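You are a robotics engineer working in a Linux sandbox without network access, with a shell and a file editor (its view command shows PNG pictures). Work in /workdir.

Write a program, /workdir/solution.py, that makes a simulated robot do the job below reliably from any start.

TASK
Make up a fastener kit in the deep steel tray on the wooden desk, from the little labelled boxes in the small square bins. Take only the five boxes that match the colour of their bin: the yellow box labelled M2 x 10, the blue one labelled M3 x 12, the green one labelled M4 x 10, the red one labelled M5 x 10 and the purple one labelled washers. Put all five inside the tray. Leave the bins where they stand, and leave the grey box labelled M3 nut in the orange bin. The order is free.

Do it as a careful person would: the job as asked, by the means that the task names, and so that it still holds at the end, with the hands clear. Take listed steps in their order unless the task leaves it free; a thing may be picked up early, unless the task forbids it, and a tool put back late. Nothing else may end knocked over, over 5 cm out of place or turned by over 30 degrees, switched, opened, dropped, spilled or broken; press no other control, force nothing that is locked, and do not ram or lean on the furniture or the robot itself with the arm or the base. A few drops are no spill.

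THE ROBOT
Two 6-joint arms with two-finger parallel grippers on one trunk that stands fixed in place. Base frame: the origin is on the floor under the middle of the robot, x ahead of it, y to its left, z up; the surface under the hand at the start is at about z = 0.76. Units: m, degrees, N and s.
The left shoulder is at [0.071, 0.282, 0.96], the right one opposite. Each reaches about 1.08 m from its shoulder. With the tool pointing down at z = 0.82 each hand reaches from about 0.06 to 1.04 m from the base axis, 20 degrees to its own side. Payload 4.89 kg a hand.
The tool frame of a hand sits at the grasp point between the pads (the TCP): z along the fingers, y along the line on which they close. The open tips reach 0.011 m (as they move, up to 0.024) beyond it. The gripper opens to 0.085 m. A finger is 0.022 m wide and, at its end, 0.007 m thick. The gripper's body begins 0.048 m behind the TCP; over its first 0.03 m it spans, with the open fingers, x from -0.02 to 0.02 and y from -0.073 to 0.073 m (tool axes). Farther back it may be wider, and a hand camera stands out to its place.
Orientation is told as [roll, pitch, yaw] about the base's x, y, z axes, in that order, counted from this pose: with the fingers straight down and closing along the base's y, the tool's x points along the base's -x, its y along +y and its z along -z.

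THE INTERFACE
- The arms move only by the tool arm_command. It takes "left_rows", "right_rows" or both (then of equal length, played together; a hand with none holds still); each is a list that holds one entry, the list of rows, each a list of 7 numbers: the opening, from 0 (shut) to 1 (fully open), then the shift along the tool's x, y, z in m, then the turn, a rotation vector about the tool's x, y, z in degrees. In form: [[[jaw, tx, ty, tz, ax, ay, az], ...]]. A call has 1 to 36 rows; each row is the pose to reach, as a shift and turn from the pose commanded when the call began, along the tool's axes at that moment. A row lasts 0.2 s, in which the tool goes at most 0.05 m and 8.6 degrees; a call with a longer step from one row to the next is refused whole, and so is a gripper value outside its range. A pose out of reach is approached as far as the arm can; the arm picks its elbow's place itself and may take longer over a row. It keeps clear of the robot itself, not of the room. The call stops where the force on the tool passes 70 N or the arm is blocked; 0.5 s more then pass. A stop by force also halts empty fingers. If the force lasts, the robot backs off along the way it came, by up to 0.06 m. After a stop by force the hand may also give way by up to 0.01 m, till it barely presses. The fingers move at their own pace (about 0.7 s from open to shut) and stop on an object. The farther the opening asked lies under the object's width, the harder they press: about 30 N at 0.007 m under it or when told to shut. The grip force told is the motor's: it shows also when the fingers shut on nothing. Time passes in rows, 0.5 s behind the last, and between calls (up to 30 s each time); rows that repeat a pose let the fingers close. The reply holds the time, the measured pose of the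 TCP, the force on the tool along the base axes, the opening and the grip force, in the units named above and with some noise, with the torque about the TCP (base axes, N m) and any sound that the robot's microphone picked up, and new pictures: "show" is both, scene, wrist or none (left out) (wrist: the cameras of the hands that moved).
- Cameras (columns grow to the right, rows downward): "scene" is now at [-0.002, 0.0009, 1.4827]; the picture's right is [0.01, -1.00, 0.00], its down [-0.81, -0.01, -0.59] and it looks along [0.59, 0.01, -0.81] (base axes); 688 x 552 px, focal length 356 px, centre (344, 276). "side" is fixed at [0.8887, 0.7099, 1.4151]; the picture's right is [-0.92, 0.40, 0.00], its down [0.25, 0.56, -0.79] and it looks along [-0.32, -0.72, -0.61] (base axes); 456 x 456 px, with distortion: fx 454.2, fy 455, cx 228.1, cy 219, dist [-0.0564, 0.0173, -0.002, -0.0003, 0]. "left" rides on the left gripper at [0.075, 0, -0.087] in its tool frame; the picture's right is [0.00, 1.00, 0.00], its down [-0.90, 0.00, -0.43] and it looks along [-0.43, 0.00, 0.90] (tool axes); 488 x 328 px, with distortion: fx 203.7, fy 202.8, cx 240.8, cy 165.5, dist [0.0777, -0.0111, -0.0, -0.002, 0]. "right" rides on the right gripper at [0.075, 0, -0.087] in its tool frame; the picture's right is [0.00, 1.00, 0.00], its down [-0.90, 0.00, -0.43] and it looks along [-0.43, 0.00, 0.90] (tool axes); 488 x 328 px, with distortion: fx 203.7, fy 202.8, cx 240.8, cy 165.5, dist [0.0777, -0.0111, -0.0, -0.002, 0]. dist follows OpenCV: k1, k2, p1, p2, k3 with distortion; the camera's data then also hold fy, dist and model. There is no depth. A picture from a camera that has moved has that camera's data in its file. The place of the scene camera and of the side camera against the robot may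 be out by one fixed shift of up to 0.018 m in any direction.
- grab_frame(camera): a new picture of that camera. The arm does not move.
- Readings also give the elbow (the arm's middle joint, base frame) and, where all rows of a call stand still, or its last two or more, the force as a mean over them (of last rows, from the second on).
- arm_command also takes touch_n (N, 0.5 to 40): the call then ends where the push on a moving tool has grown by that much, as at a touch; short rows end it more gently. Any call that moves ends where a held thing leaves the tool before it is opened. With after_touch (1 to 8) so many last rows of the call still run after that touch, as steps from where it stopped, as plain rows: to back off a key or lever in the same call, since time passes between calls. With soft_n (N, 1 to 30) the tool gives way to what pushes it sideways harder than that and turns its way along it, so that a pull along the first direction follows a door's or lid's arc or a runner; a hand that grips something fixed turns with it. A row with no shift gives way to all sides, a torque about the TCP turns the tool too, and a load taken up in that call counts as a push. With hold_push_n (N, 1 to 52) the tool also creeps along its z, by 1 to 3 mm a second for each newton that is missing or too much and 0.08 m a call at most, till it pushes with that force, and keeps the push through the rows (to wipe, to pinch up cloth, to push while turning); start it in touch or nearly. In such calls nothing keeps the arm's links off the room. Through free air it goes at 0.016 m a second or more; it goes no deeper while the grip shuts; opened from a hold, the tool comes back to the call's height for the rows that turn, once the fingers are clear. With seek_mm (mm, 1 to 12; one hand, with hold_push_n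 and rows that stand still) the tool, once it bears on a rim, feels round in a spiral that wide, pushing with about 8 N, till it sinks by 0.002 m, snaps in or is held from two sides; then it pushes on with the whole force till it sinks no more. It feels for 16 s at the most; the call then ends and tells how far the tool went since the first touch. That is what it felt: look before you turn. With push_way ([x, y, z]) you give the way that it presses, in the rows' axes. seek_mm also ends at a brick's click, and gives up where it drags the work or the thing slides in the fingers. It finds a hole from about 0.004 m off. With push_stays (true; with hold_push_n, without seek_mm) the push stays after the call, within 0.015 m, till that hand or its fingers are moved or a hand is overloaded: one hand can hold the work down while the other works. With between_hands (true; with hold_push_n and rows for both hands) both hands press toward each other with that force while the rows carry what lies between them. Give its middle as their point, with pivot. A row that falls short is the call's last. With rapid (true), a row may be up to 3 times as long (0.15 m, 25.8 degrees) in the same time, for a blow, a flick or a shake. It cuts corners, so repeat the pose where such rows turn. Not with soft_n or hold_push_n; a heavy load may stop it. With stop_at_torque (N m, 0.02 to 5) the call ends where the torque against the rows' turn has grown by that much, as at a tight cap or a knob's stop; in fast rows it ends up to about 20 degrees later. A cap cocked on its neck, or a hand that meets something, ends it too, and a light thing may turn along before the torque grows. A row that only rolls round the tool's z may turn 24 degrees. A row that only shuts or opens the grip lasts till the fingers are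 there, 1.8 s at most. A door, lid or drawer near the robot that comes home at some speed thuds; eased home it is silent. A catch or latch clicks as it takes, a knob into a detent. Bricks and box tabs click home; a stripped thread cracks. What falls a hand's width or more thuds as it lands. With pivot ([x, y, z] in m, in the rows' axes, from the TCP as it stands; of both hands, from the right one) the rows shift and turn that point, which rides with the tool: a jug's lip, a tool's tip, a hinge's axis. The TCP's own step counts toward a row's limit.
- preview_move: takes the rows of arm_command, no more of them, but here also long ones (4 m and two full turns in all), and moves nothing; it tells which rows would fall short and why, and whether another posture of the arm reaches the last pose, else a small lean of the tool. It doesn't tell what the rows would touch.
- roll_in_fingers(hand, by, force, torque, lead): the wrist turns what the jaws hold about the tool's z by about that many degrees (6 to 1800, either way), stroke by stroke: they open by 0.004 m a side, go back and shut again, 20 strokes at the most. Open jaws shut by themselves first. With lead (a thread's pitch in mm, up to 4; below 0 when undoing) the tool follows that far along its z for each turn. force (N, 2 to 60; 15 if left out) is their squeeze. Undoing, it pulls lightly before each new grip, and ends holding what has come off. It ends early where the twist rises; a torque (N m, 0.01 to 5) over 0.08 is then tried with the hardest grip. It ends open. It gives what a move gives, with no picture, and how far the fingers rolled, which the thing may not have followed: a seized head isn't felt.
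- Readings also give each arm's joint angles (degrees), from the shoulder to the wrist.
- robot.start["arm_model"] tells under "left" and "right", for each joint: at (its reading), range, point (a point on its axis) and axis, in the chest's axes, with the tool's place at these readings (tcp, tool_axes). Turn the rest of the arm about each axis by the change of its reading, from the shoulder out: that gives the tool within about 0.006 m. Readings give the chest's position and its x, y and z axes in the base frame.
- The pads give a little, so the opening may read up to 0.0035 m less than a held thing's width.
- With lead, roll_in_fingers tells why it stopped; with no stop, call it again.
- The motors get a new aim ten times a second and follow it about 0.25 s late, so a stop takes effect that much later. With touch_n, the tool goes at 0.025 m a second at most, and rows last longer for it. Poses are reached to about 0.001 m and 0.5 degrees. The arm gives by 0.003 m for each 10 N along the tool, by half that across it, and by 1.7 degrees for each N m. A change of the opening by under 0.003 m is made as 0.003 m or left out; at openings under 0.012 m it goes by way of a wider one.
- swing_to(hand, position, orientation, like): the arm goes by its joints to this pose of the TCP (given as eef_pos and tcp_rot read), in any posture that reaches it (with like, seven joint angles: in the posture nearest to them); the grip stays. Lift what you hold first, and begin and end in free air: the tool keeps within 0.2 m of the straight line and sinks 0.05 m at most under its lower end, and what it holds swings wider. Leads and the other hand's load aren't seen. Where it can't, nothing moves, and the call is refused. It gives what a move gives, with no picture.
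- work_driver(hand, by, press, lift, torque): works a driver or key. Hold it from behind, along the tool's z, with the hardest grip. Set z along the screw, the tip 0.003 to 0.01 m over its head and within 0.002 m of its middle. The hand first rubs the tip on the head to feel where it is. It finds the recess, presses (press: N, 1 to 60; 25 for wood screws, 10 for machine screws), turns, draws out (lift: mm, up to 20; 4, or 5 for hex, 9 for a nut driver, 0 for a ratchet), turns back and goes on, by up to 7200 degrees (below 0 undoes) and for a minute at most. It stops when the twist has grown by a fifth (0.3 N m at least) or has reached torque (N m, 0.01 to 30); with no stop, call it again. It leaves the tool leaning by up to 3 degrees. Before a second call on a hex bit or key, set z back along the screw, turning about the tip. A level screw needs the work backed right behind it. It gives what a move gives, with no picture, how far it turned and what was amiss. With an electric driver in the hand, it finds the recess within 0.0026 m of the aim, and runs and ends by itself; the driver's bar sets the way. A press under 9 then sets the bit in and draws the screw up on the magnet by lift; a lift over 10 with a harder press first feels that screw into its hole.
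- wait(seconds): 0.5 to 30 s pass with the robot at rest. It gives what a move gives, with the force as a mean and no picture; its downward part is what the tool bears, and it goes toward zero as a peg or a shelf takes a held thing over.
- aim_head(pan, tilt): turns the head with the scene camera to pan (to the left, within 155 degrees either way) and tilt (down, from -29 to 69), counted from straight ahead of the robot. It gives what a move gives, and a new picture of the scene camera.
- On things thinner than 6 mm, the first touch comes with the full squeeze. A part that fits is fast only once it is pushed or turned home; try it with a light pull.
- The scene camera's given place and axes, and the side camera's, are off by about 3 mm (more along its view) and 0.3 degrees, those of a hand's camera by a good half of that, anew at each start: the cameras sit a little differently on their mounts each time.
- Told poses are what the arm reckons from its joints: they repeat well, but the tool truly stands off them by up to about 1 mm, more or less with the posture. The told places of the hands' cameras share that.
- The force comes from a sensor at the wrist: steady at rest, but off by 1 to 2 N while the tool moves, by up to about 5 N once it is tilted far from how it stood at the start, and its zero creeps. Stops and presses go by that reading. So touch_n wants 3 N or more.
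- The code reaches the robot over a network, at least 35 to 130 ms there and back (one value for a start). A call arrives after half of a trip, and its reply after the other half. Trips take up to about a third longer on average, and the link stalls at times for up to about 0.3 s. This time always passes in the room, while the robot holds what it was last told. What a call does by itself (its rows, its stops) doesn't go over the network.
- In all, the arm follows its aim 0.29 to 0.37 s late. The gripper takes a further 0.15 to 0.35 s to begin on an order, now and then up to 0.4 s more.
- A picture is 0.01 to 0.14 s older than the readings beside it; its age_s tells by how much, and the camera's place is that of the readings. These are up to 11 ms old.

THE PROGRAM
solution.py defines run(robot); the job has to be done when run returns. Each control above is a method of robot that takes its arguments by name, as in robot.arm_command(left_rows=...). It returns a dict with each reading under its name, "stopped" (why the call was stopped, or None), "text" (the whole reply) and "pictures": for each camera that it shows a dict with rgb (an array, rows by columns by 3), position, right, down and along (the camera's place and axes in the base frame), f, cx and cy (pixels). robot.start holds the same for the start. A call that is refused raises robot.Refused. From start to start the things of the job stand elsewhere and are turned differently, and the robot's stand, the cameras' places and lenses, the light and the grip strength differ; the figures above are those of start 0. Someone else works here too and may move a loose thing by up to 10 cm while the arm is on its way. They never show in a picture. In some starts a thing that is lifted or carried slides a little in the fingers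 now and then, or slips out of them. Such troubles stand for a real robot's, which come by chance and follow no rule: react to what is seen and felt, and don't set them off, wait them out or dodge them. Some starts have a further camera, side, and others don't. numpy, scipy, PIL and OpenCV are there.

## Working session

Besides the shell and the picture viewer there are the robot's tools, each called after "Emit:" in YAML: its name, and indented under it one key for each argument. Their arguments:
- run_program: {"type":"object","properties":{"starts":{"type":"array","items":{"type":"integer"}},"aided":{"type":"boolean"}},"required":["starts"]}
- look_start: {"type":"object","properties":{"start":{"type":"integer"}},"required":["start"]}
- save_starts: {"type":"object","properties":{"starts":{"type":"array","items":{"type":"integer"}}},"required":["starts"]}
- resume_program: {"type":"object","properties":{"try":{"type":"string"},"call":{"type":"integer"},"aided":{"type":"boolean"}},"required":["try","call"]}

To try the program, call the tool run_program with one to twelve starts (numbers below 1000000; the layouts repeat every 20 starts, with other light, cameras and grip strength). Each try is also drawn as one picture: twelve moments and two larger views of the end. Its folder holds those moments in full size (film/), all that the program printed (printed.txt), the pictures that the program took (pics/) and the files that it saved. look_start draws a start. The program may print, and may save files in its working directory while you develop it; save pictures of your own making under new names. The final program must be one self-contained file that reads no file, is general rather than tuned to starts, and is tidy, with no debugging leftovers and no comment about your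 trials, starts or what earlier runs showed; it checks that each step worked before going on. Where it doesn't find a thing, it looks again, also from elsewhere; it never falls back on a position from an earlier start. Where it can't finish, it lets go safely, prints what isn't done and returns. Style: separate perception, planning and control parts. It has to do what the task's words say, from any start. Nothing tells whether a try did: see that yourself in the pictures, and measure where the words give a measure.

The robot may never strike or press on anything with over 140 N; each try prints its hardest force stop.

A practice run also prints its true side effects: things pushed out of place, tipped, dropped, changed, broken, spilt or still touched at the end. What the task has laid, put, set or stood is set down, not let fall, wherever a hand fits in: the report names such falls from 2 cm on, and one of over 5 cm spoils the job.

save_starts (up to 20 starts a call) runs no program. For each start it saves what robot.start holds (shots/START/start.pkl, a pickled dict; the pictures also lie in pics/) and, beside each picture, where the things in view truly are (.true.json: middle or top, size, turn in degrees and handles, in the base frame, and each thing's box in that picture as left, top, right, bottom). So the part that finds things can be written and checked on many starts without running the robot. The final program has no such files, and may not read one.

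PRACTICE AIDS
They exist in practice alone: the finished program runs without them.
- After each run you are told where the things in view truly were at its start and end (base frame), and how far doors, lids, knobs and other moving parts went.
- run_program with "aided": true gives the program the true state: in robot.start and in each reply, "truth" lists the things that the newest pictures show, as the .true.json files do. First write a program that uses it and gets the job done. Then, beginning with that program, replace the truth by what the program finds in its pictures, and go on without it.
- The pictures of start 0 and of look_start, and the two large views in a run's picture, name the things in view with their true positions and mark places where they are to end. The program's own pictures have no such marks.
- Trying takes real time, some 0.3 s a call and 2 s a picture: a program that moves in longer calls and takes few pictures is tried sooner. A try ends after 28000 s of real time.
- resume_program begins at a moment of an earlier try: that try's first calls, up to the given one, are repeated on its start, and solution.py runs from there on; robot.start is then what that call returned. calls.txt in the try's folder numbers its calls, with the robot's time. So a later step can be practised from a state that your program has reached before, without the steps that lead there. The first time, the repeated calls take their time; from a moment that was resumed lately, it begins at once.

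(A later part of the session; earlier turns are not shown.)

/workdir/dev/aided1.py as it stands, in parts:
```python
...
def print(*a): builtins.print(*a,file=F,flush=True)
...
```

```bash
cd /workdir; for D in $(ls -d runs/005*); do echo "== $D"; python3 - $D <<'EOF'
import sys,re
L=open(sys.argv[1]+'/detail.txt').read().splitlines()
last=''; ih=None
for l in L:
    if ' goal ' in l: last=l[:34]
    if l.startswith('lift'): ih=None
    if 'inhand' in l:
        v=[float(x) for x in re.search(r'\[(.*)\]',l).group(1).split()]
        if ih is not None and (max(abs(a-b) for a,b in zip(v,ih))>0.002 or int(l.split()[-1])>2): print('  slide',last,l)
        if ih is None and v[2]>0.018: print('  slide0',last,l)
        ih=v
    elif re.search('LOST|TILT|AFTER|SHORT|leav|left the',l): print(last,l[:260])
    elif 'MOVED' in l and not last.startswith('push '): print(last,l[:200])
EOF
done
```

```text
== runs/005_start10
after right t 128.6 goal [0.7329 0    MOVED red [0.686, 0.032, 0.776] 37.0 -> [0.704, 0.056, 0.776] 37.0 0 t 131.1
pushdown right t 133.1 goal [0.664 SHORT ['right_eef_pos: [0.6879, 0.0324, 0.8049]', 'right_tcp_rot: [0.1, -0.6, 37.3]', 'right_wrist_force: [-6.0, 8.1, 21.5]', 'right_wrist_torque: [-0.02, -0.2, 0.17]', 'right_width: 0.0', 'right_gripper_force: 25.4', 'right_joint angles: [25.7, 48.8, 0.0, 71.
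pushdown right t 133.1 goal [0.664    MOVED red [0.705, 0.056, 0.776] 37.0 -> [0.728, 0.028, 0.776] 40.0 1 t 134.3
pushdown right t 133.1 goal [0.664    MOVED green [0.639, 0.093, 0.776] 38.0 -> [0.652, 0.077, 0.776] 38.0 0 t 134.3
pushdown right t 133.1 goal [0.664    MOVED yellow [0.684, 0.127, 0.776] -142.0 -> [0.697, 0.111, 0.776] -142.0 0 t 134.3
pushdown right t 133.1 goal [0.664    MOVED blue [0.753, 0.032, 0.776] -144.0 -> [0.77, 0.013, 0.776] -143.0 0 t 134.3
pushdown right t 133.1 goal [0.664    MOVED tray [0.697, 0.063, 0.795] -53.0 -> [0.711, 0.047, 0.795] -53.0 0 t 134.3
pushdown right t 133.1 goal [0.664 SHORT ['right_eef_pos: [0.6898, 0.0242, 0.8686]', 'right_tcp_rot: [0.2, 0.4, 36.7]', 'right_wrist_force: [0.1, 0.1, 0.1]', 'right_wrist_torque: [-0.04, -0.03, -0.01]', 'right_width: 0.0', 'right_gripper_force: 25.1', 'right_joint angles: [25.2, 44.7, 0.0, 67.9
open right t 156.9 goal [0.7112 0.    MOVED purple [0.711, 0.047, 0.799] 37.0 -> [0.703, 0.059, 0.783] 40.0 87 t 158.1
== runs/005_start11
== runs/005_start12
after right t 128.8 goal [0.7744 0    MOVED red [0.709, 0.019, 0.776] 42.0 -> [0.739, 0.024, 0.776] 44.0 0 t 131.3
pushdown right t 133.1 goal [ 0.73 SHORT ['right_eef_pos: [0.713, 0.0186, 0.8116]', 'right_tcp_rot: [-0.8, -0.9, 41.6]', 'right_wrist_force: [9.1, -10.3, 31.3]', 'right_wrist_torque: [-0.07, -0.22, -0.11]', 'right_width: 0.0', 'right_gripper_force: 20.1', 'right_joint angles: [24.2, 49.8, 0.0, 
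pushdown right t 133.1 goal [ 0.73    MOVED red [0.739, 0.024, 0.776] 43.0 -> [0.725, 0.048, 0.776] 36.0 0 t 134.4
pushdown right t 133.1 goal [ 0.73    MOVED green [0.76, -0.039, 0.776] 41.0 -> [0.757, -0.036, 0.776] 41.0 0 t 134.4
pushdown right t 133.1 goal [ 0.73    MOVED yellow [0.801, -0.002, 0.776] -139.0 -> [0.798, 0.001, 0.776] -139.0 0 t 134.4
pushdown right t 133.1 goal [ 0.73    MOVED blue [0.722, 0.086, 0.776] -137.0 -> [0.717, 0.093, 0.776] -138.0 0 t 134.4
pushdown right t 133.1 goal [ 0.73    MOVED tray [0.741, 0.024, 0.795] 132.0 -> [0.739, 0.027, 0.795] 132.0 0 t 134.4
pushdown right t 133.1 goal [ 0.73 SHORT ['right_eef_pos: [0.7007, 0.0262, 0.8627]', 'right_tcp_rot: [1.0, 0.9, 42.5]', 'right_wrist_force: [0.3, -0.5, 0.0]', 'right_wrist_torque: [0.06, 0.07, 0.03]', 'right_width: 0.0', 'right_gripper_force: 21.2', 'right_joint angles: [24.7, 46.7, 0.0, 65.0, 
pushdown right t 133.1 goal [ 0.73    MOVED red [0.725, 0.048, 0.776] 36.0 -> [0.72, 0.051, 0.776] 36.0 0 t 135.6
pushdown right t 133.1 goal [ 0.73    MOVED green [0.757, -0.036, 0.776] 41.0 -> [0.752, -0.033, 0.776] 41.0 0 t 135.6
pushdown right t 133.1 goal [ 0.73    MOVED yellow [0.798, 0.001, 0.776] -139.0 -> [0.793, 0.004, 0.776] -139.0 0 t 135.6
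pushdown right t 133.1 goal [ 0.73    MOVED blue [0.717, 0.093, 0.776] -138.0 -> [0.712, 0.096, 0.776] -138.0 0 t 135.6
pushdown right t 133.1 goal [ 0.73    MOVED tray [0.739, 0.027, 0.795] 132.0 -> [0.733, 0.03, 0.795] 132.0 0 t 135.6
open right t 158.1 goal [0.7332 0.    MOVED purple [0.733, 0.031, 0.8] 42.0 -> [0.733, 0.029, 0.798] 42.0 15 t 158.1
open right t 158.1 goal [0.7332 0.    MOVED purple [0.733, 0.029, 0.798] 42.0 -> [0.747, 0.015, 0.783] 39.0 87 t 159.2
== runs/005_start13
after left t 25.1 goal [0.797  0.0    MOVED yellow [0.785, 0.076, 0.776] 163.0 -> [0.778, 0.105, 0.776] 163.0 0 t 27.4
open right t 89.7 goal [0.7332 0.0    MOVED green [0.734, 0.093, 0.8] -17.0 -> [0.735, 0.094, 0.776] -20.0 0 t 89.7
open right t 89.7 goal [0.7332 0.0    MOVED yellow [0.78, 0.119, 0.776] 169.0 -> [0.782, 0.123, 0.776] 161.0 0 t 89.7
open right t 122.6 goal [0.7305 0.    MOVED red [0.731, 0.092, 0.794] -24.0 -> [0.731, 0.091, 0.776] -24.0 0 t 122.6
pushdown right t 129.7 goal [0.745 SHORT ['right_eef_pos: [0.7326, 0.0916, 0.811]', 'right_tcp_rot: [1.3, -0.3, -24.1]', 'right_wrist_force: [4.8, 9.3, 26.9]', 'right_wrist_torque: [0.18, 0.12, -0.02]', 'right_width: 0.0', 'right_gripper_force: 24.8', 'right_joint angles: [28.0, 58.1, 0.0, 51.9
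pushdown right t 129.7 goal [0.745    MOVED red [0.731, 0.091, 0.776] -24.0 -> [0.736, 0.099, 0.776] -29.0 0 t 130.8
pushdown right t 129.7 goal [0.745 SHORT ['right_eef_pos: [0.7276, 0.0844, 0.8631]', 'right_tcp_rot: [-1.4, 0.3, -24.2]', 'right_wrist_force: [-0.3, 1.0, -0.7]', 'right_wrist_torque: [-0.14, -0.04, -0.03]', 'right_width: 0.0', 'right_gripper_force: 28.3', 'right_joint angles: [28.1, 55.7, 0.0, 
pushdown right t 129.7 goal [0.745    MOVED red [0.736, 0.099, 0.776] -29.0 -> [0.733, 0.094, 0.776] -29.0 0 t 131.9
== runs/005_start14
  slide trayview left t 16.9 goal [ 0.792     inhand yellow [0.0013 0.0003 0.0202] tilt 1
  slide0 lift left t 48.1 goal [0.82  0.24     inhand blue [0.0004 0.0002 0.0207] tilt 1
after left t 62.1 goal [ 0.792  -0    MOVED blue [0.801, -0.008, 0.776] 115.0 -> [0.744, 0.004, 0.776] 116.0 0 t 64.2
pushdown left t 65.9 goal [ 0.7679 SHORT ['right_eef_pos: [0.5789, -0.3002, 1.0506]', 'right_tcp_rot: [0.0, -0.1, 0.0]', 'right_wrist_force: [-0.3, -0.3, -0.1]', 'right_wrist_torque: [0.02, -0.06, 0.01]', 'right_width: 0.0851', 'right_gripper_force: 0.1', 'right_joint angles: [-1.5, 4.8, 0.0, 9
pushdown left t 65.9 goal [ 0.7679    MOVED blue [0.744, 0.004, 0.776] 116.0 -> [0.778, 0.017, 0.776] 117.0 1 t 67.0
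pushdown left t 65.9 goal [ 0.7679 SHORT ['right_eef_pos: [0.58, -0.3002, 1.05]', 'right_tcp_rot: [0.0, 0.0, 0.0]', 'right_wrist_force: [0.1, -0.3, -0.2]', 'right_wrist_torque: [0.02, 0.01, 0.03]', 'right_width: 0.0851', 'right_gripper_force: 0.1', 'right_joint angles: [-1.6, 4.8, 0.0, 98.7, 10
pushdown left t 65.9 goal [ 0.7679    MOVED blue [0.778, 0.017, 0.776] 117.0 -> [0.78, 0.021, 0.776] 117.0 0 t 68.1
  slide hover right t 85.1 goal [0.7449 0.    inhand green [-0.0003 -0.0006  0.0185] tilt 0
  slide set right t 88.2 goal [0.7449 0.02    inhand green [0.0005 0.0005 0.021 ] tilt 0
open right t 89.4 goal [0.7457 0.0    MOVED green [0.746, 0.027, 0.8] -65.0 -> [0.744, 0.026, 0.798] -65.0 11 t 89.4
open right t 89.4 goal [0.7457 0.0    MOVED green [0.744, 0.026, 0.798] -65.0 -> [0.723, 0.016, 0.783] -65.0 87 t 90.5
pushdown right t 96.5 goal [0.7561    MOVED green [0.723, 0.016, 0.783] -65.0 -> [0.718, 0.014, 0.783] -66.0 89 t 98.2
pushdown right t 96.5 goal [0.7561    MOVED blue [0.78, 0.021, 0.776] 117.0 -> [0.771, 0.014, 0.783] 99.0 87 t 98.2
open right t 118.2 goal [ 0.7687 -    MOVED red [0.769, -0.026, 0.814] -65.0 -> [0.776, -0.032, 0.79] -62.0 87 t 118.2
pushdown right t 125.1 goal [ 0.80 SHORT ['right_eef_pos: [0.7687, -0.0351, 0.7992]', 'right_tcp_rot: [0.4, 0.1, -65.1]', 'right_wrist_force: [3.2, 1.8, 8.7]', 'right_wrist_torque: [-0.17, 0.22, 0.05]', 'right_width: 0.0', 'right_gripper_force: 17.8', 'right_joint angles: [18.9, 53.5, 0.0, 62.7
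pushdown right t 125.1 goal [ 0.80    MOVED red [0.776, -0.031, 0.79] -62.0 -> [0.735, -0.049, 0.79] -63.0 88 t 126.2
pushdown right t 125.1 goal [ 0.80 SHORT ['right_eef_pos: [0.7671, -0.0364, 0.8747]', 'right_tcp_rot: [-0.1, 0.2, -65.1]', 'right_wrist_force: [0.2, 0.2, -0.6]', 'right_wrist_torque: [-0.04, 0.01, 0.02]', 'right_width: 0.0', 'right_gripper_force: 17.4', 'right_joint angles: [18.8, 49.1, 0.0, 59
== runs/005_start15
  slide0 lift right t 121.2 goal [ 0.63  -0    inhand red [-0.0001 -0.      0.0205] tilt 1
  slide trayview right t 123.3 goal [ 0.67    inhand red [0.0004 0.0001 0.0228] tilt 1
  slide hover right t 124.6 goal [ 0.6462     inhand red [-0.      0.0003  0.0285] tilt 1
== runs/005_start16
== runs/005_start7
== runs/005_start8
  slide trayview left t 17.6 goal [ 0.7909    inhand yellow [-0.0003  0.0007  0.0256] tilt 1
after right t 98.3 goal [ 0.7909 -    MOVED green [0.766, 0.061, 0.776] -85.0 -> [0.754, 0.045, 0.776] -87.0 0 t 100.6
pushdown right t 102.7 goal [0.802    MOVED green [0.754, 0.045, 0.776] -87.0 -> [0.748, 0.037, 0.776] -87.0 0 t 102.7
open right t 124.8 goal [0.7725 0.    MOVED red [0.772, 0.006, 0.8] -85.0 -> [0.785, 0.011, 0.785] -85.0 74 t 124.8
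open right t 124.8 goal [0.7725 0.    MOVED green [0.731, 0.031, 0.776] -74.0 -> [0.729, 0.033, 0.776] -73.0 0 t 124.8
open right t 124.8 goal [0.7725 0.    MOVED red [0.785, 0.011, 0.785] -85.0 -> [0.79, 0.011, 0.783] -85.0 87 t 125.8
pushdown right t 131.5 goal [0.826    MOVED red [0.79, 0.011, 0.783] -85.0 -> [0.829, 0.009, 0.776] 95.0 0 t 132.6
pushdown right t 131.5 goal [0.826    MOVED green [0.729, 0.033, 0.776] -73.0 -> [0.71, 0.032, 0.776] -87.0 0 t 132.6
pushdown right t 131.5 goal [0.826    MOVED yellow [0.845, 0.068, 0.776] 96.0 -> [0.832, 0.065, 0.776] 95.0 0 t 132.6
pushdown right t 131.5 goal [0.826    MOVED tray [0.787, 0.035, 0.795] -175.0 -> [0.773, 0.033, 0.795] -176.0 0 t 132.6
  slide hover right t 147.2 goal [0.772 0.    inhand purple [-0.0003 -0.0002  0.0207] tilt 0
open right t 151.4 goal [0.7727 0.    MOVED purple [0.773, 0.033, 0.804] -86.0 -> [0.772, 0.033, 0.776] -86.0 0 t 151.4
== runs/005_start9
  slide trayview right t 83.3 goal [0.8086    inhand green [-0.0017  0.002   0.0163] tilt 1
  slide trayview right t 117.7 goal [0.808    inhand red [-0.0003  0.0017  0.0164] tilt 0
after right t 127.1 goal [0.8086 0    MOVED red [0.736, 0.0, 0.776] 31.0 -> [0.764, -0.012, 0.776] 31.0 0 t 129.3
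pushdown right t 131.0 goal [ 0.75 SHORT ['right_eef_pos: [0.7407, -0.002, 0.8116]', 'right_tcp_rot: [-0.9, -0.7, 30.9]', 'right_wrist_force: [5.6, -12.9, 32.9]', 'right_wrist_torque: [-0.39, 0.17, -0.01]', 'right_width: 0.0', 'right_gripper_force: 16.2', 'right_joint angles: [22.1, 51.6, 0.0, 
pushdown right t 131.0 goal [ 0.75    MOVED red [0.765, -0.012, 0.776] 31.0 -> [0.752, 0.016, 0.776] 30.0 0 t 132.2
pushdown right t 131.0 goal [ 0.75    MOVED blue [0.763, 0.061, 0.776] -148.0 -> [0.761, 0.066, 0.776] -149.0 0 t 132.2
pushdown right t 131.0 goal [ 0.75 SHORT ['right_eef_pos: [0.7305, 0.005, 0.862]', 'right_tcp_rot: [1.2, 0.5, 31.4]', 'right_wrist_force: [0.7, 0.1, -0.2]', 'right_wrist_torque: [-0.04, 0.1, -0.01]', 'right_width: 0.0', 'right_gripper_force: 20.3', 'right_joint angles: [22.3, 48.3, 0.0, 62.2, 1
pushdown right t 131.0 goal [ 0.75    MOVED red [0.752, 0.016, 0.776] 30.0 -> [0.75, 0.017, 0.776] 26.0 0 t 133.3
  slide trayview right t 149.1 goal [0.807    inhand purple [-0.0012  0.0018  0.0161] tilt 1
open right t 155.0 goal [ 0.7696 -    MOVED purple [0.77, -0.001, 0.799] 31.0 -> [0.782, -0.021, 0.783] 29.0 87 t 156.1
```

```bash
cd /workdir; cat > dev/lg.py <<'EOF'
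import pickle,glob,cv2,numpy as np
def logs(pat='runs/00[45]_start*'):
    for d in sorted(glob.glob(pat),key=lambda d:(d[:8],int(d.split('start')[1]))):
        yield d,pickle.load(open(d+'/log.pkl','rb'))
def tile(ims,cols,out):
    ims=list(ims)
    while len(ims)%cols: ims.append(ims[0]*0)
    cv2.imwrite(out,np.vstack([np.hstack(ims[i:i+cols]) for i in range(0,len(ims),cols)])[...,::-1])
EOF
python3 - <<'EOF'
import sys; sys.path.insert(0,'dev')
from lg import *
a=[];b=[]
for d,log in logs():
    tv=[L for t,L in log if t=='trayview'][-1]
    im=list(tv['pictures'].values())[0]['rgb'].copy(); cv2.putText(im,d[9:],(3,14),0,0.5,(255,255,0),1); a.append(im[:260,60:430])
    for n in ('yellow','blue','green','red','purple'):
        L=[L for t,L in log if t=='look '+n][-1]
        b.append(list(L['pictures'].values())[0]['rgb'][90:215,175:305])
tile(a,4,'pics/m.png'); tile(b,10,'pics/m2.png')
EOF
```

```text
(no output)
```

View /workdir/pics/m.png

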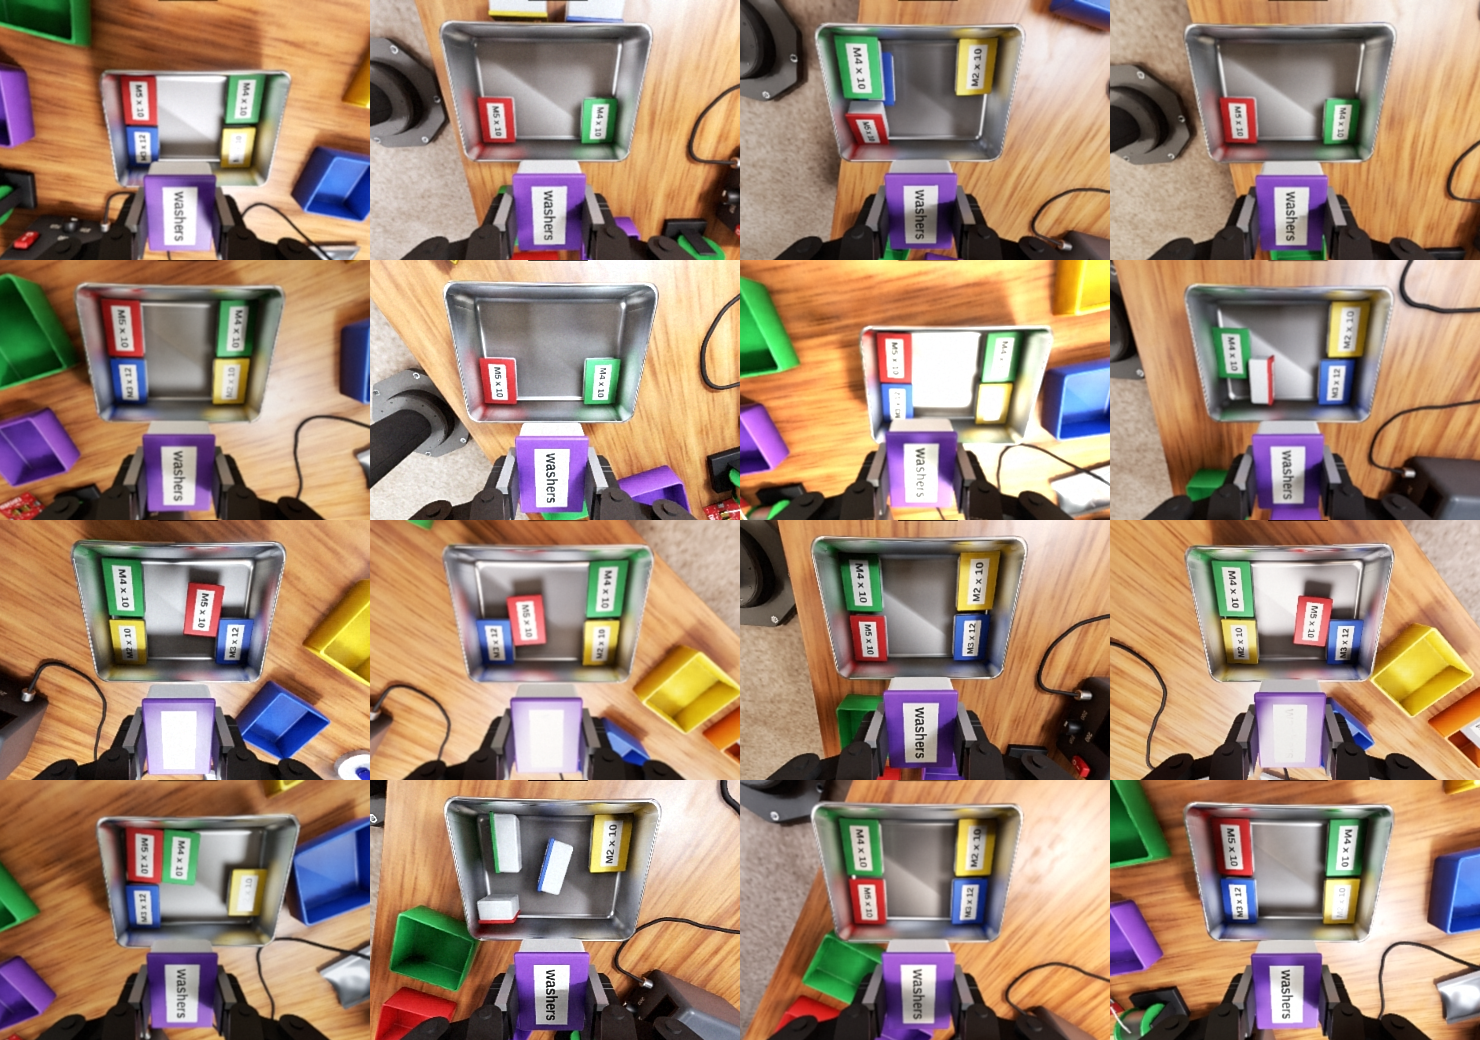

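View /workdir/pics/m2.png

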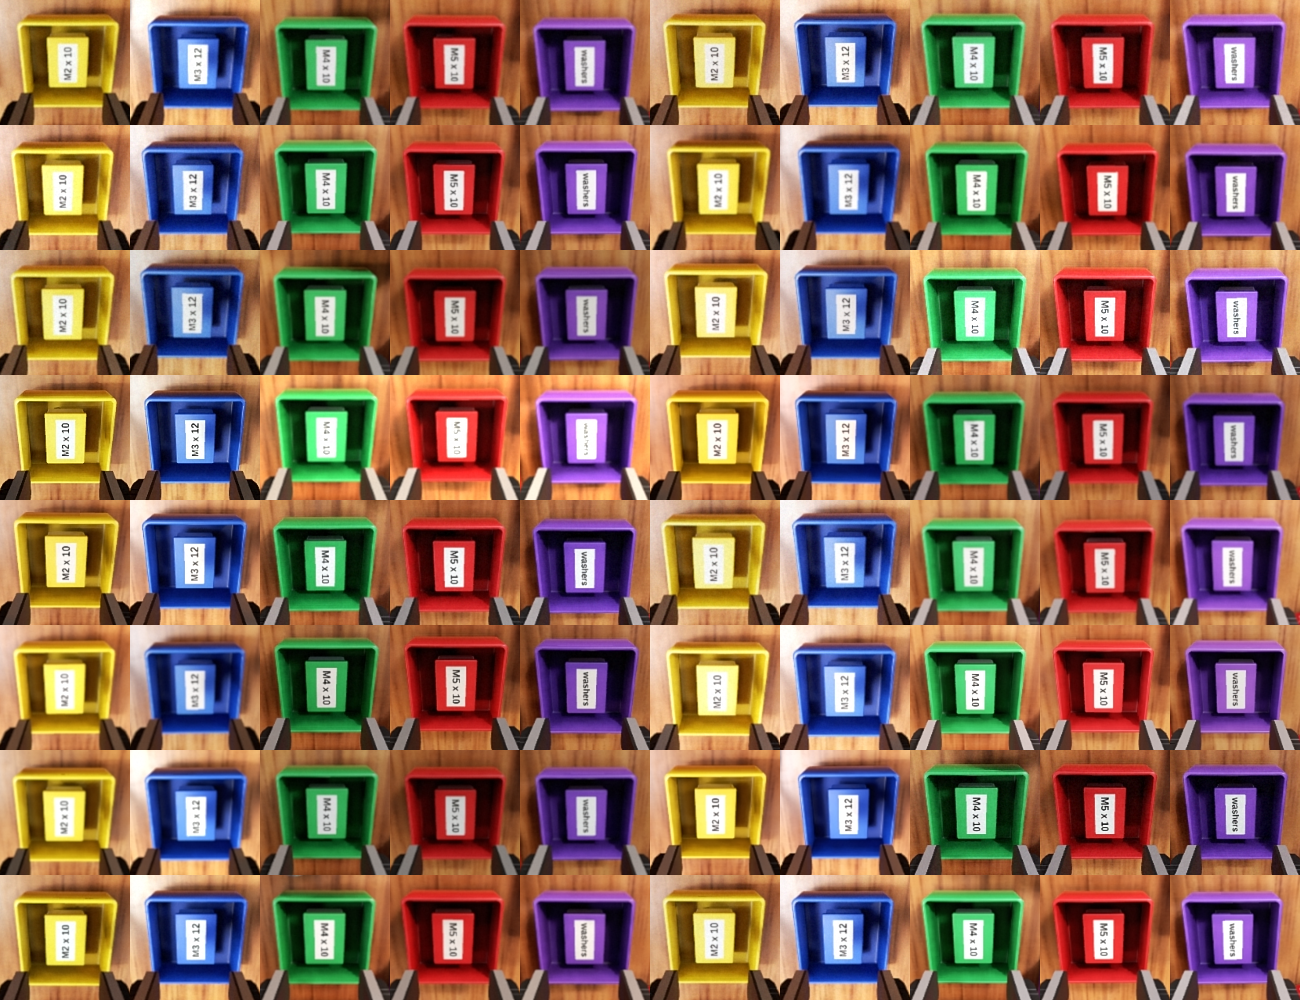

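```bash
cd /workdir && ls -la . dev runs pics | head -80 && cat dev/base.py && cat dev/lg.py && cat dev/mont.py
```

```text
.:
total 40
drwxr-xr-x  7 agent agent 4096 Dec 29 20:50 .
drwxr-xr-x 22 root  root  4096 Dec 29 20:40 ..
drwxr-xr-x  2 agent agent 4096 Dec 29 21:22 dev
drwxr-xr-x  2 agent agent 4096 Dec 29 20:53 pics
drwxr-xr-x 20 agent agent 4096 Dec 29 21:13 runs
drwxr-xr-x 22 agent agent 4096 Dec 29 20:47 shots
-rw-r--r--  1 agent agent 8401 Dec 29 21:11 solution.py
drwxr-xr-x  3 agent agent 4096 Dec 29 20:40 start0

dev:
total 32
drwxr-xr-x 2 agent agent 4096 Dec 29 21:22 .
drwxr-xr-x 7 agent agent 4096 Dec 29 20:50 ..
-rw-r--r-- 1 agent agent 8401 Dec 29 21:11 aided1.py
-rw-r--r-- 1 agent agent 1471 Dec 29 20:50 base.py
-rw-r--r-- 1 agent agent  396 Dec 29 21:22 lg.py
-rw-r--r-- 1 agent agent  482 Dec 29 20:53 mont.py

pics:
total 13428
drwxr-xr-x 2 agent agent    4096 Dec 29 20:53 .
drwxr-xr-x 7 agent agent    4096 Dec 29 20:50 ..
-rw-r--r-- 1 agent agent 2705418 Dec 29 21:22 m.png
-rw-r--r-- 1 agent agent 2416399 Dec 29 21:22 m2.png
-rw-r--r-- 1 agent agent 3895205 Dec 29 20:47 m_scene_a.png
-rw-r--r-- 1 agent agent 2561116 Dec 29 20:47 m_scene_b.png
-rw-r--r-- 1 agent agent 2155886 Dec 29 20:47 s0.png

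runs:
total 80
drwxr-xr-x 20 agent agent 4096 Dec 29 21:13 .
drwxr-xr-x  7 agent agent 4096 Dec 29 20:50 ..
drwxr-xr-x  4 agent agent 4096 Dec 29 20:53 002_start0
drwxr-xr-x  4 agent agent 4096 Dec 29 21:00 003_start0
drwxr-xr-x  4 agent agent 4096 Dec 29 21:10 004_start1
drwxr-xr-x  4 agent agent 4096 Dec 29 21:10 004_start2
drwxr-xr-x  4 agent agent 4096 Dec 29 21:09 004_start3
drwxr-xr-x  4 agent agent 4096 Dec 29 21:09 004_start4
drwxr-xr-x  4 agent agent 4096 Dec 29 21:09 004_start5
drwxr-xr-x  4 agent agent 4096 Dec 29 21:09 004_start6
drwxr-xr-x  4 agent agent 4096 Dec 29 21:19 005_start10
drwxr-xr-x  4 agent agent 4096 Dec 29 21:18 005_start11
drwxr-xr-x  4 agent agent 4096 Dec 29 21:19 005_start12
drwxr-xr-x  4 agent agent 4096 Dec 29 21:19 005_start13
drwxr-xr-x  4 agent agent 4096 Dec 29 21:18 005_start14
drwxr-xr-x  4 agent agent 4096 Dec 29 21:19 005_start15
drwxr-xr-x  4 agent agent 4096 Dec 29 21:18 005_start16
drwxr-xr-x  4 agent agent 4096 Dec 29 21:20 005_start7
drwxr-xr-x  4 agent agent 4096 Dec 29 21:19 005_start8
drwxr-xr-x  4 agent agent 4096 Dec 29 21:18 005_start9
import numpy as np, pickle, math
from scipy.spatial.transform import Rotation as Rot
R0=np.diag([-1.,1.,-1.])
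def tool_R(yaw,roll=0,pitch=0):
    return Rot.from_euler('xyz',[roll,pitch,yaw],degrees=True).as_matrix()@R0
class Ctl:
    def __init__(s,robot):
        s.r=robot; s.last=robot.start; s.jaw={'left':1.,'right':1.}; s.log=[]
    def pose(s,h):
        r=s.last[h+'_tcp_rot']; return np.array(s.last[h+'_eef_pos']),tool_R(r[2],r[0],r[1])
    def move(s,h,p=None,R=None,w=None,step=0.04,astep=8,show=None,hold=0,tag='',**kw):
        p0,Ra=s.pose(h)
        p=p0 if p is None else np.array(p,float); R=Ra if R is None else R
        if w is not None: s.jaw[h]=min(1,w/0.085)
        d=Ra.T@(p-p0); rv=Rot.from_matrix(Ra.T@R).as_rotvec(degrees=True)
        n=max(1,int(math.ceil(max(np.linalg.norm(d)/step,np.linalg.norm(rv)/astep))))
        rows=[[s.jaw[h],*map(float,d*(i+1)/n),*map(float,rv*(i+1)/n)] for i in range(n)]
        rows+=[rows[-1]]*hold
        a={h+'_rows':[rows]}
        if show: a['show']=show
        s.last=s.r.arm_command(**a,**kw)
        L=s.last
        print(tag,h,'t',L['time_s'],'goal',np.round(p,4),'at',L[h+'_eef_pos'],L[h+'_tcp_rot'],'w',L[h+'_width'],'gf',L[h+'_gripper_force'],'F',L[h+'_wrist_force'],'stop',L['stopped'])
        if show: s.log.append((tag,dict(L)))
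        return L
    def truth(s,name):
        return [t for t in s.last['truth'] if t['name']==name]
    def save(s): pickle.dump(s.log,open('log.pkl','wb'))
import pickle,glob,cv2,numpy as np
def logs(pat='runs/00[45]_start*'):
    for d in sorted(glob.glob(pat),key=lambda d:(d[:8],int(d.split('start')[1]))):
        yield d,pickle.load(open(d+'/log.pkl','rb'))
def tile(ims,cols,out):
    ims=list(ims)
    while len(ims)%cols: ims.append(ims[0]*0)
    cv2.imwrite(out,np.vstack([np.hstack(ims[i:i+cols]) for i in range(0,len(ims),cols)])[...,::-1])
import sys,cv2,numpy as np,os
out=sys.argv[1]; cols=int(sys.argv[2]); sc=float(sys.argv[3]); fs=sys.argv[4:]
ims=[]
for f in fs:
    im=cv2.imread(f); 
    im=cv2.resize(im,(int(488*sc),int(328*sc)),interpolation=cv2.INTER_CUBIC if sc>1 else cv2.INTER_AREA)
    cv2.putText(im,'/'.join(f.split('/')[-3::2]) ,(3,14),0,0.45,(0,255,255),1); ims.append(im)
while len(ims)%cols: ims.append(ims[0]*0)
cv2.imwrite(out,np.vstack([np.hstack(ims[i:i+cols]) for i in range(0,len(ims),cols)]))
```

```bash
cd /workdir && cat dev/aided1.py && cat shots/0/pics/000_scene.true.json | head -c 5000
```

```text
import numpy as np, pickle, math, builtins
F=open('detail.txt','w')
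def print(*a): builtins.print(*a,file=F,flush=True)
from scipy.spatial.transform import Rotation as Rot
R0=np.diag([-1.,1.,-1.])
def tool_R(yaw,roll=0,pitch=0):
    return Rot.from_euler('xyz',[roll,pitch,yaw],degrees=True).as_matrix()@R0
class Ctl:
    def __init__(s,robot):
        s.r=robot; s.last=robot.start; s.jaw={'left':1.,'right':1.}; s.log=[]
    def pose(s,h):
        r=s.last[h+'_tcp_rot']; return np.array(s.last[h+'_eef_pos']),tool_R(r[2],r[0],r[1])
    def move(s,h,p=None,R=None,w=None,step=0.04,astep=8,show=None,hold=0,tag='',**kw):
        p0,Ra=s.pose(h)
        p=p0 if p is None else np.array(p,float); R=Ra if R is None else R
        if w is not None: s.jaw[h]=min(1,w/0.085)
        d=Ra.T@(p-p0); rv=Rot.from_matrix(Ra.T@R).as_rotvec(degrees=True)
        y0=s.last[h+'_tcp_rot'][2]; y1=Rot.from_matrix(R@R0).as_euler('xyz',degrees=True)[2]
        n=max(1,int(math.ceil(max(np.linalg.norm(d)/step,abs(y1-y0)/astep))))
        rows=[[s.jaw[h],*map(float,d*(i+1)/n),*map(float,Rot.from_matrix(Ra.T@tool_R(y0+(y1-y0)*(i+1)/n)).as_rotvec(degrees=True))] for i in range(n)]
        rows+=[rows[-1]]*hold
        a={h+'_rows':[rows]}
        if show: a['show']=show
        s.last=s.r.arm_command(**a,**kw)
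        L=s.last
        if L['stopped'] or tag: print(tag,h,'t',L['time_s'],'goal',np.round(p,4),'at',L[h+'_eef_pos'],L[h+'_tcp_rot'],'w',L[h+'_width'],'gf',L[h+'_gripper_force'],'F',L[h+'_wrist_force'],'stop',L['stopped'])
        if np.linalg.norm(p-L[h+'_eef_pos'])>0.004 and not L['stopped']: print('SHORT',L['text'].splitlines()[-12:])
        if show: s.log.append((tag,dict(L)))
        return L
    def truth(s,name):
        return [t for t in s.last['truth'] if t['name']==name]
    def save(s): pickle.dump(s.log,open('log.pkl','wb'))
def wrap(a,p=360): return (a+p/2)%p-p/2
def uv(y): 
    u=np.array([math.cos(math.radians(y)),math.sin(math.radians(y)),0]); return u,np.array([-u[1],u[0],0])
BASE={'left':np.array([0.06,0.42]),'right':np.array([0.06,-0.42])}
def run(robot):
    c=Ctl(robot)
    tr=robot.start['truth']
    bx=sorted([t for t in tr if t['name'] in('screw box','washer box')],key=lambda t:(round(t['centre'][1],2),t['centre'][0]))
    W=dict(zip(['red','purple','green','yellow','blue'],bx)); W['tray']=[t for t in tr if t['name']=='ultrasonic tank'][0]
    others={i:t for i,t in enumerate(tr) if t['name'] in('printed bin','nut box')}
    def upd(held=None,h=None):
        tr=c.last.get('truth',[])
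        cand=[t for t in tr if t['name'] in('screw box','washer box')]
        for k in sorted(W,key=lambda k:k==held):
            if k=='tray': cs=[t for t in tr if t['name']=='ultrasonic tank']
            else: cs=[t for t in cand if t['name']==W[k]['name']]
            if not cs: continue
            ref=np.array(W[k]['centre']) if k!=held else c.pose(h)[0]
            t=min(cs,key=lambda t:np.linalg.norm(np.array(t['centre'])-ref)); d=np.linalg.norm(np.array(t['centre'])-np.array(W[k]['centre']))
            if k!='tray' and k!=held and k!=cur[0] and d>0.04: continue
            if k!='tray' and any(k2!=k and np.linalg.norm(np.array(W[k2]['centre'])-t['centre'])<0.02 for k2 in W if k2!='tray' and k2!=held): continue
            if k==held:
                p,R=c.pose(h); print('   inhand',k,np.round(R.T@(np.array(t['centre'])-p),4),'tilt',t['tilt'])
            elif d>0.0025 or abs(wrap(t['yaw']-W[k]['yaw']))>2: print('   MOVED',k,W[k]['centre'],W[k]['yaw'],'->',t['centre'],t['yaw'],t['tilt'],'t',c.last['time_s'])
            W[k]=t
            if k!='tray': cand.remove(t)
        for t in tr:
            if t['name'] in('printed bin','nut box'):
                d=min(np.linalg.norm(np.array(t['centre'])-o['centre']) for o in others.values() if o['name']==t['name'])
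                if d>0.003: print('   OTHER',t); others[len(others)+100]=t
    cur=[None]
    def mv(h,*a,held=None,**k):
        L=c.move(h,*a,**k)
        upd(held,h)
        if k.get('show'): c.log[-1][1]['world']={a:dict(b) for a,b in W.items()}; c.log[-1][1]['held']=held
        return L
    park={'left':[0.58,0.36,1.05],'right':[0.58,-0.30,1.05]}
    for h in park: mv(h,park[h],tool_R(0),show='wrist',tag='survey')
    slots=[(1,1),(1,-1),(-1,1),(-1,-1)]
    u,v=uv(W['tray']['yaw']); T=np.array(W['tray']['centre'])
    slots.sort(key=lambda s:-np.linalg.norm((T+u*s[0]*0.02+v*s[1]*0.028)[:2]-BASE['right'])); slots.append((0,0))
    prev=None
    for name,slot in zip(['yellow','blue','green','red','purple'],slots):
        h='left' if name in('yellow','blue') else 'right'; cur[0]=name
        if prev and prev!=h: mv(prev,park[prev],tool_R(0))
        prev=h
        for attempt in range(3):
            for k in range(3):
                b=np.array(W[name]['centre']); yaw=wrap(W[name]['yaw'],180)
                if abs(yaw)>80: yaw=yaw%180 if h=='left' else yaw%180-180
                mv(h,[b[0],b[1],0.88],tool_R(yaw),w=0.044,show='wrist',tag='look '+name)
                if np.linalg.norm(b-W[name]['centre'])>0.002: continue
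                mv(h,[b[0],b[1],0.83],tool_R(yaw),show='wrist',tag='near '+name)
                if np.linalg.norm(b-W[name]['centre'])<0.002: break
                mv(h,[b[0],b[1],0.88])
            if W[name]['tilt']>5: print('TILTED',W[name]); mv(h,[b[0],b[1],0.95],show='both',tag='tilted'); break
            L=mv(h,[b[0],b[1],b[2]+0.016],touch_n=5,tag='down')
            L=mv(h,w=0.0,hold=2,tag='grip')
            L=mv(h,[b[0],b[1],0.885],show='wrist',held=name,tag='lift')
            def lost(): 
                if c.last[h+'_width']<0.03 or (c.last['stopped'] and 'force on the tool changed' not in c.last['stopped']):
                    print('LOST?',c.last['text'])
                    return c.last[h+'_width']<0.03 or 'le' in c.last['stopped']
            ok=not lost()
            if ok:
              for k in range(3):
                T=np.array(W['tray']['centre']); ty=W['tray']['yaw']; u,v=uv(ty)
                yaw=min((wrap(ty-90),wrap(ty+90)),key=lambda y:abs(y+(30 if h=='left' else -30)) if h=='left' else abs(y+40))
                R=tool_R(yaw); P=T+u*slot[0]*0.018+v*slot[1]*0.028
                Q=T-R[:,0]*0.045; Q[2]=0.94
                d=Q[:2]-BASE[h]; 
                if np.linalg.norm(d)>0.88: Q[:2]=BASE[h]+d/np.linalg.norm(d)*0.88
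                mv(h,Q,R,show='wrist',held=name,tag='trayview')
                if lost(): ok=False; break
                if np.linalg.norm(T-W['tray']['centre'])>0.002: continue
                mv(h,[P[0],P[1],0.872],R,show='wrist',held=name,tag='hover')
                if lost(): ok=False; break
                if np.linalg.norm(T-W['tray']['centre'])<0.002: break
            if ok:
                mv(h,[P[0],P[1],0.785],R,touch_n=4,show='wrist',held=name,tag='set')
                if lost(): ok=False
            if not ok:
                p=c.pose(h)[0]
                mv(h,[p[0],p[1],0.95],w=0.085,show='both',held=name,tag='lostview')
                print('AFTER LOSS',W[name]); 
                b=np.array(W[name]['centre']); 
                mv(h,[b[0],b[1],0.92],show='both',tag='lostview2')
                if np.linalg.norm((b-W['tray']['centre'])[:2])<0.07: break
                continue
            mv(h,w=0.045,hold=2,tag='open')
            mv(h,[P[0],P[1],0.88],R)
            mv(h,Q,R,w=0.0 if slot[0] else 0.045,show='wrist',tag='after')
            if slot[0]:
                T=np.array(W['tray']['centre']); u,v=uv(W['tray']['yaw']); b=np.array(W[name]['centre']); s=slot[0]
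                bu=(b-T)@u; bv=(b-T)@v
                A=T+v*bv+u*(bu-s*(0.019+0.0125+0.005)); E=T+v*bv+u*s*(0.059-0.019-0.0125)
                mv(h,[A[0],A[1],0.87],R)
                mv(h,[A[0],A[1],0.83],R)
                L=mv(h,[A[0],A[1],0.794],R,touch_n=4,tag='pushdown')
                if not L['stopped']: mv(h,[E[0],E[1],0.794],R,touch_n=6,tag='push')
                E=E-u*s*0.005
                mv(h,[E[0],E[1],0.794],R)
                mv(h,[E[0],E[1],0.88],R)
                mv(h,Q,R,w=0.044,show='wrist',tag='pushed')
                b=np.array(W[name]['centre']); T=np.array(W['tray']['centre']); print('   SLOT',name,slot,round((b-T)@u,4),round((b-T)@v,4),wrap(W[name]['yaw']-W['tray']['yaw']-90,180))
            break
    mv(h,park[h],tool_R(0),show='both',tag='end')
    for t,L in c.log:
        L.pop('text',None)
    c.save()
{"time_s": 0.0, "things": [{"name": "screw box", "centre": [0.68, 0.24, 0.776], "size": [0.052, 0.038, 0.024], "yaw": -90.0, "tilt": 0, "foot_top_z": [0.764, 0.788], "box": [243, 220, 265, 233]}, {"name": "ultrasonic tank", "centre": [0.687, 0.081, 0.795], "size": [0.17, 0.12, 0.07], "yaw": 89.0, "tilt": 0, "foot_top_z": [0.76, 0.83], "box": [277, 196, 345, 246]}, {"name": "screw box", "centre": [0.82, 0.24, 0.776], "size": [0.052, 0.038, 0.024], "yaw": -90.0, "tilt": 0, "foot_top_z": [0.764, 0.788], "box": [251, 186, 271, 196]}, {"name": "screw box", "centre": [0.68, -0.14, 0.776], "size": [0.052, 0.038, 0.024], "yaw": -90.0, "tilt": 0, "foot_top_z": [0.764, 0.788], "box": [385, 221, 405, 233]}, {"name": "screw box", "centre": [0.68, -0.28, 0.776], "size": [0.052, 0.038, 0.024], "yaw": -90.0, "tilt": 0, "foot_top_z": [0.764, 0.788], "box": [435, 221, 458, 234]}, {"name": "washer box", "centre": [0.8, -0.21, 0.776], "size": [0.052, 0.038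, 0.024], "yaw": -90.0, "tilt": 0, "foot_top_z": [0.764, 0.788], "box": [406, 191, 426, 202]}, {"name": "nut box", "centre": [0.67, 0.38, 0.776], "size": [0.052, 0.038, 0.024], "yaw": -90.0, "tilt": 0, "foot_top_z": [0.764, 0.788], "box": [189, 222, 213, 235]}, {"name": "printed bin", "centre": [0.67, 0.38, 0.78], "size": [0.084, 0.084, 0.04], "yaw": -90.0, "tilt": 0, "foot_top_z": [0.76, 0.8], "box": [179, 213, 222, 245]}, {"name": "printed bin", "centre": [0.68, 0.24, 0.78], "size": [0.084, 0.084, 0.04], "yaw": -90.0, "tilt": 0, "foot_top_z": [0.76, 0.8], "box": [234, 210, 272, 243]}, {"name": "printed bin", "centre": [0.68, -0.28, 0.78], "size": [0.084, 0.084, 0.04], "yaw": -90.0, "tilt": 0, "foot_top_z": [0.76, 0.8], "box": [428, 212, 467, 244]}, {"name": "printed bin", "centre": [0.68, -0.14, 0.78], "size": [0.084, 0.084, 0.04], "yaw": -90.0, "tilt": 0, "foot_top_z": [0.76, 0.8], "box": [378, 211, 413, 244]}, {"name": "gooseneck holder", "centre": [0.843, 0.389, 0.801], "size": [0.129, 0.096, 0.082], "yaw": -90.0, "tilt": 0, "foot_top_z": [0.76, 0.842], "box": [185, 163, 232, 202]}, {"name": "printed bin", "centre": [0.82, 0.24, 0.78], "size": [0.084, 0.084, 0.04], "yaw": -90.0, "tilt": 0, "foot_top_z": [0.76, 0.8], "box": [243, 177, 278, 207]}, {"name": "soldering iron", "centre": [0.941, 0.463, 0.869], "size": [0.019, 0.019, 0.225], "yaw": -6.0, "tilt": 63, "foot_top_z": [0.809, 0.929], "handles": [[0.933, 0.399, 0.902]], "box": [160, 123, 219, 153]}, {"name": "needle-nose pliers", "centre": [0.806, 0.498, 0.765], "size": [0.05, 0.13, 0.01], "yaw": -140.0, "tilt": 0, "foot_top_z": [0.76, 0.77], "box": [148, 188, 195, 214]}, {"name": "printed bin", "centre": [0.8, -0.21, 0.78], "size": [0.084, 0.084, 0.04], "yaw": -90.0, "tilt": 0, "foot_top_z": [0.76, 0.8], "box":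 [399, 183, 433, 213]}]}
```

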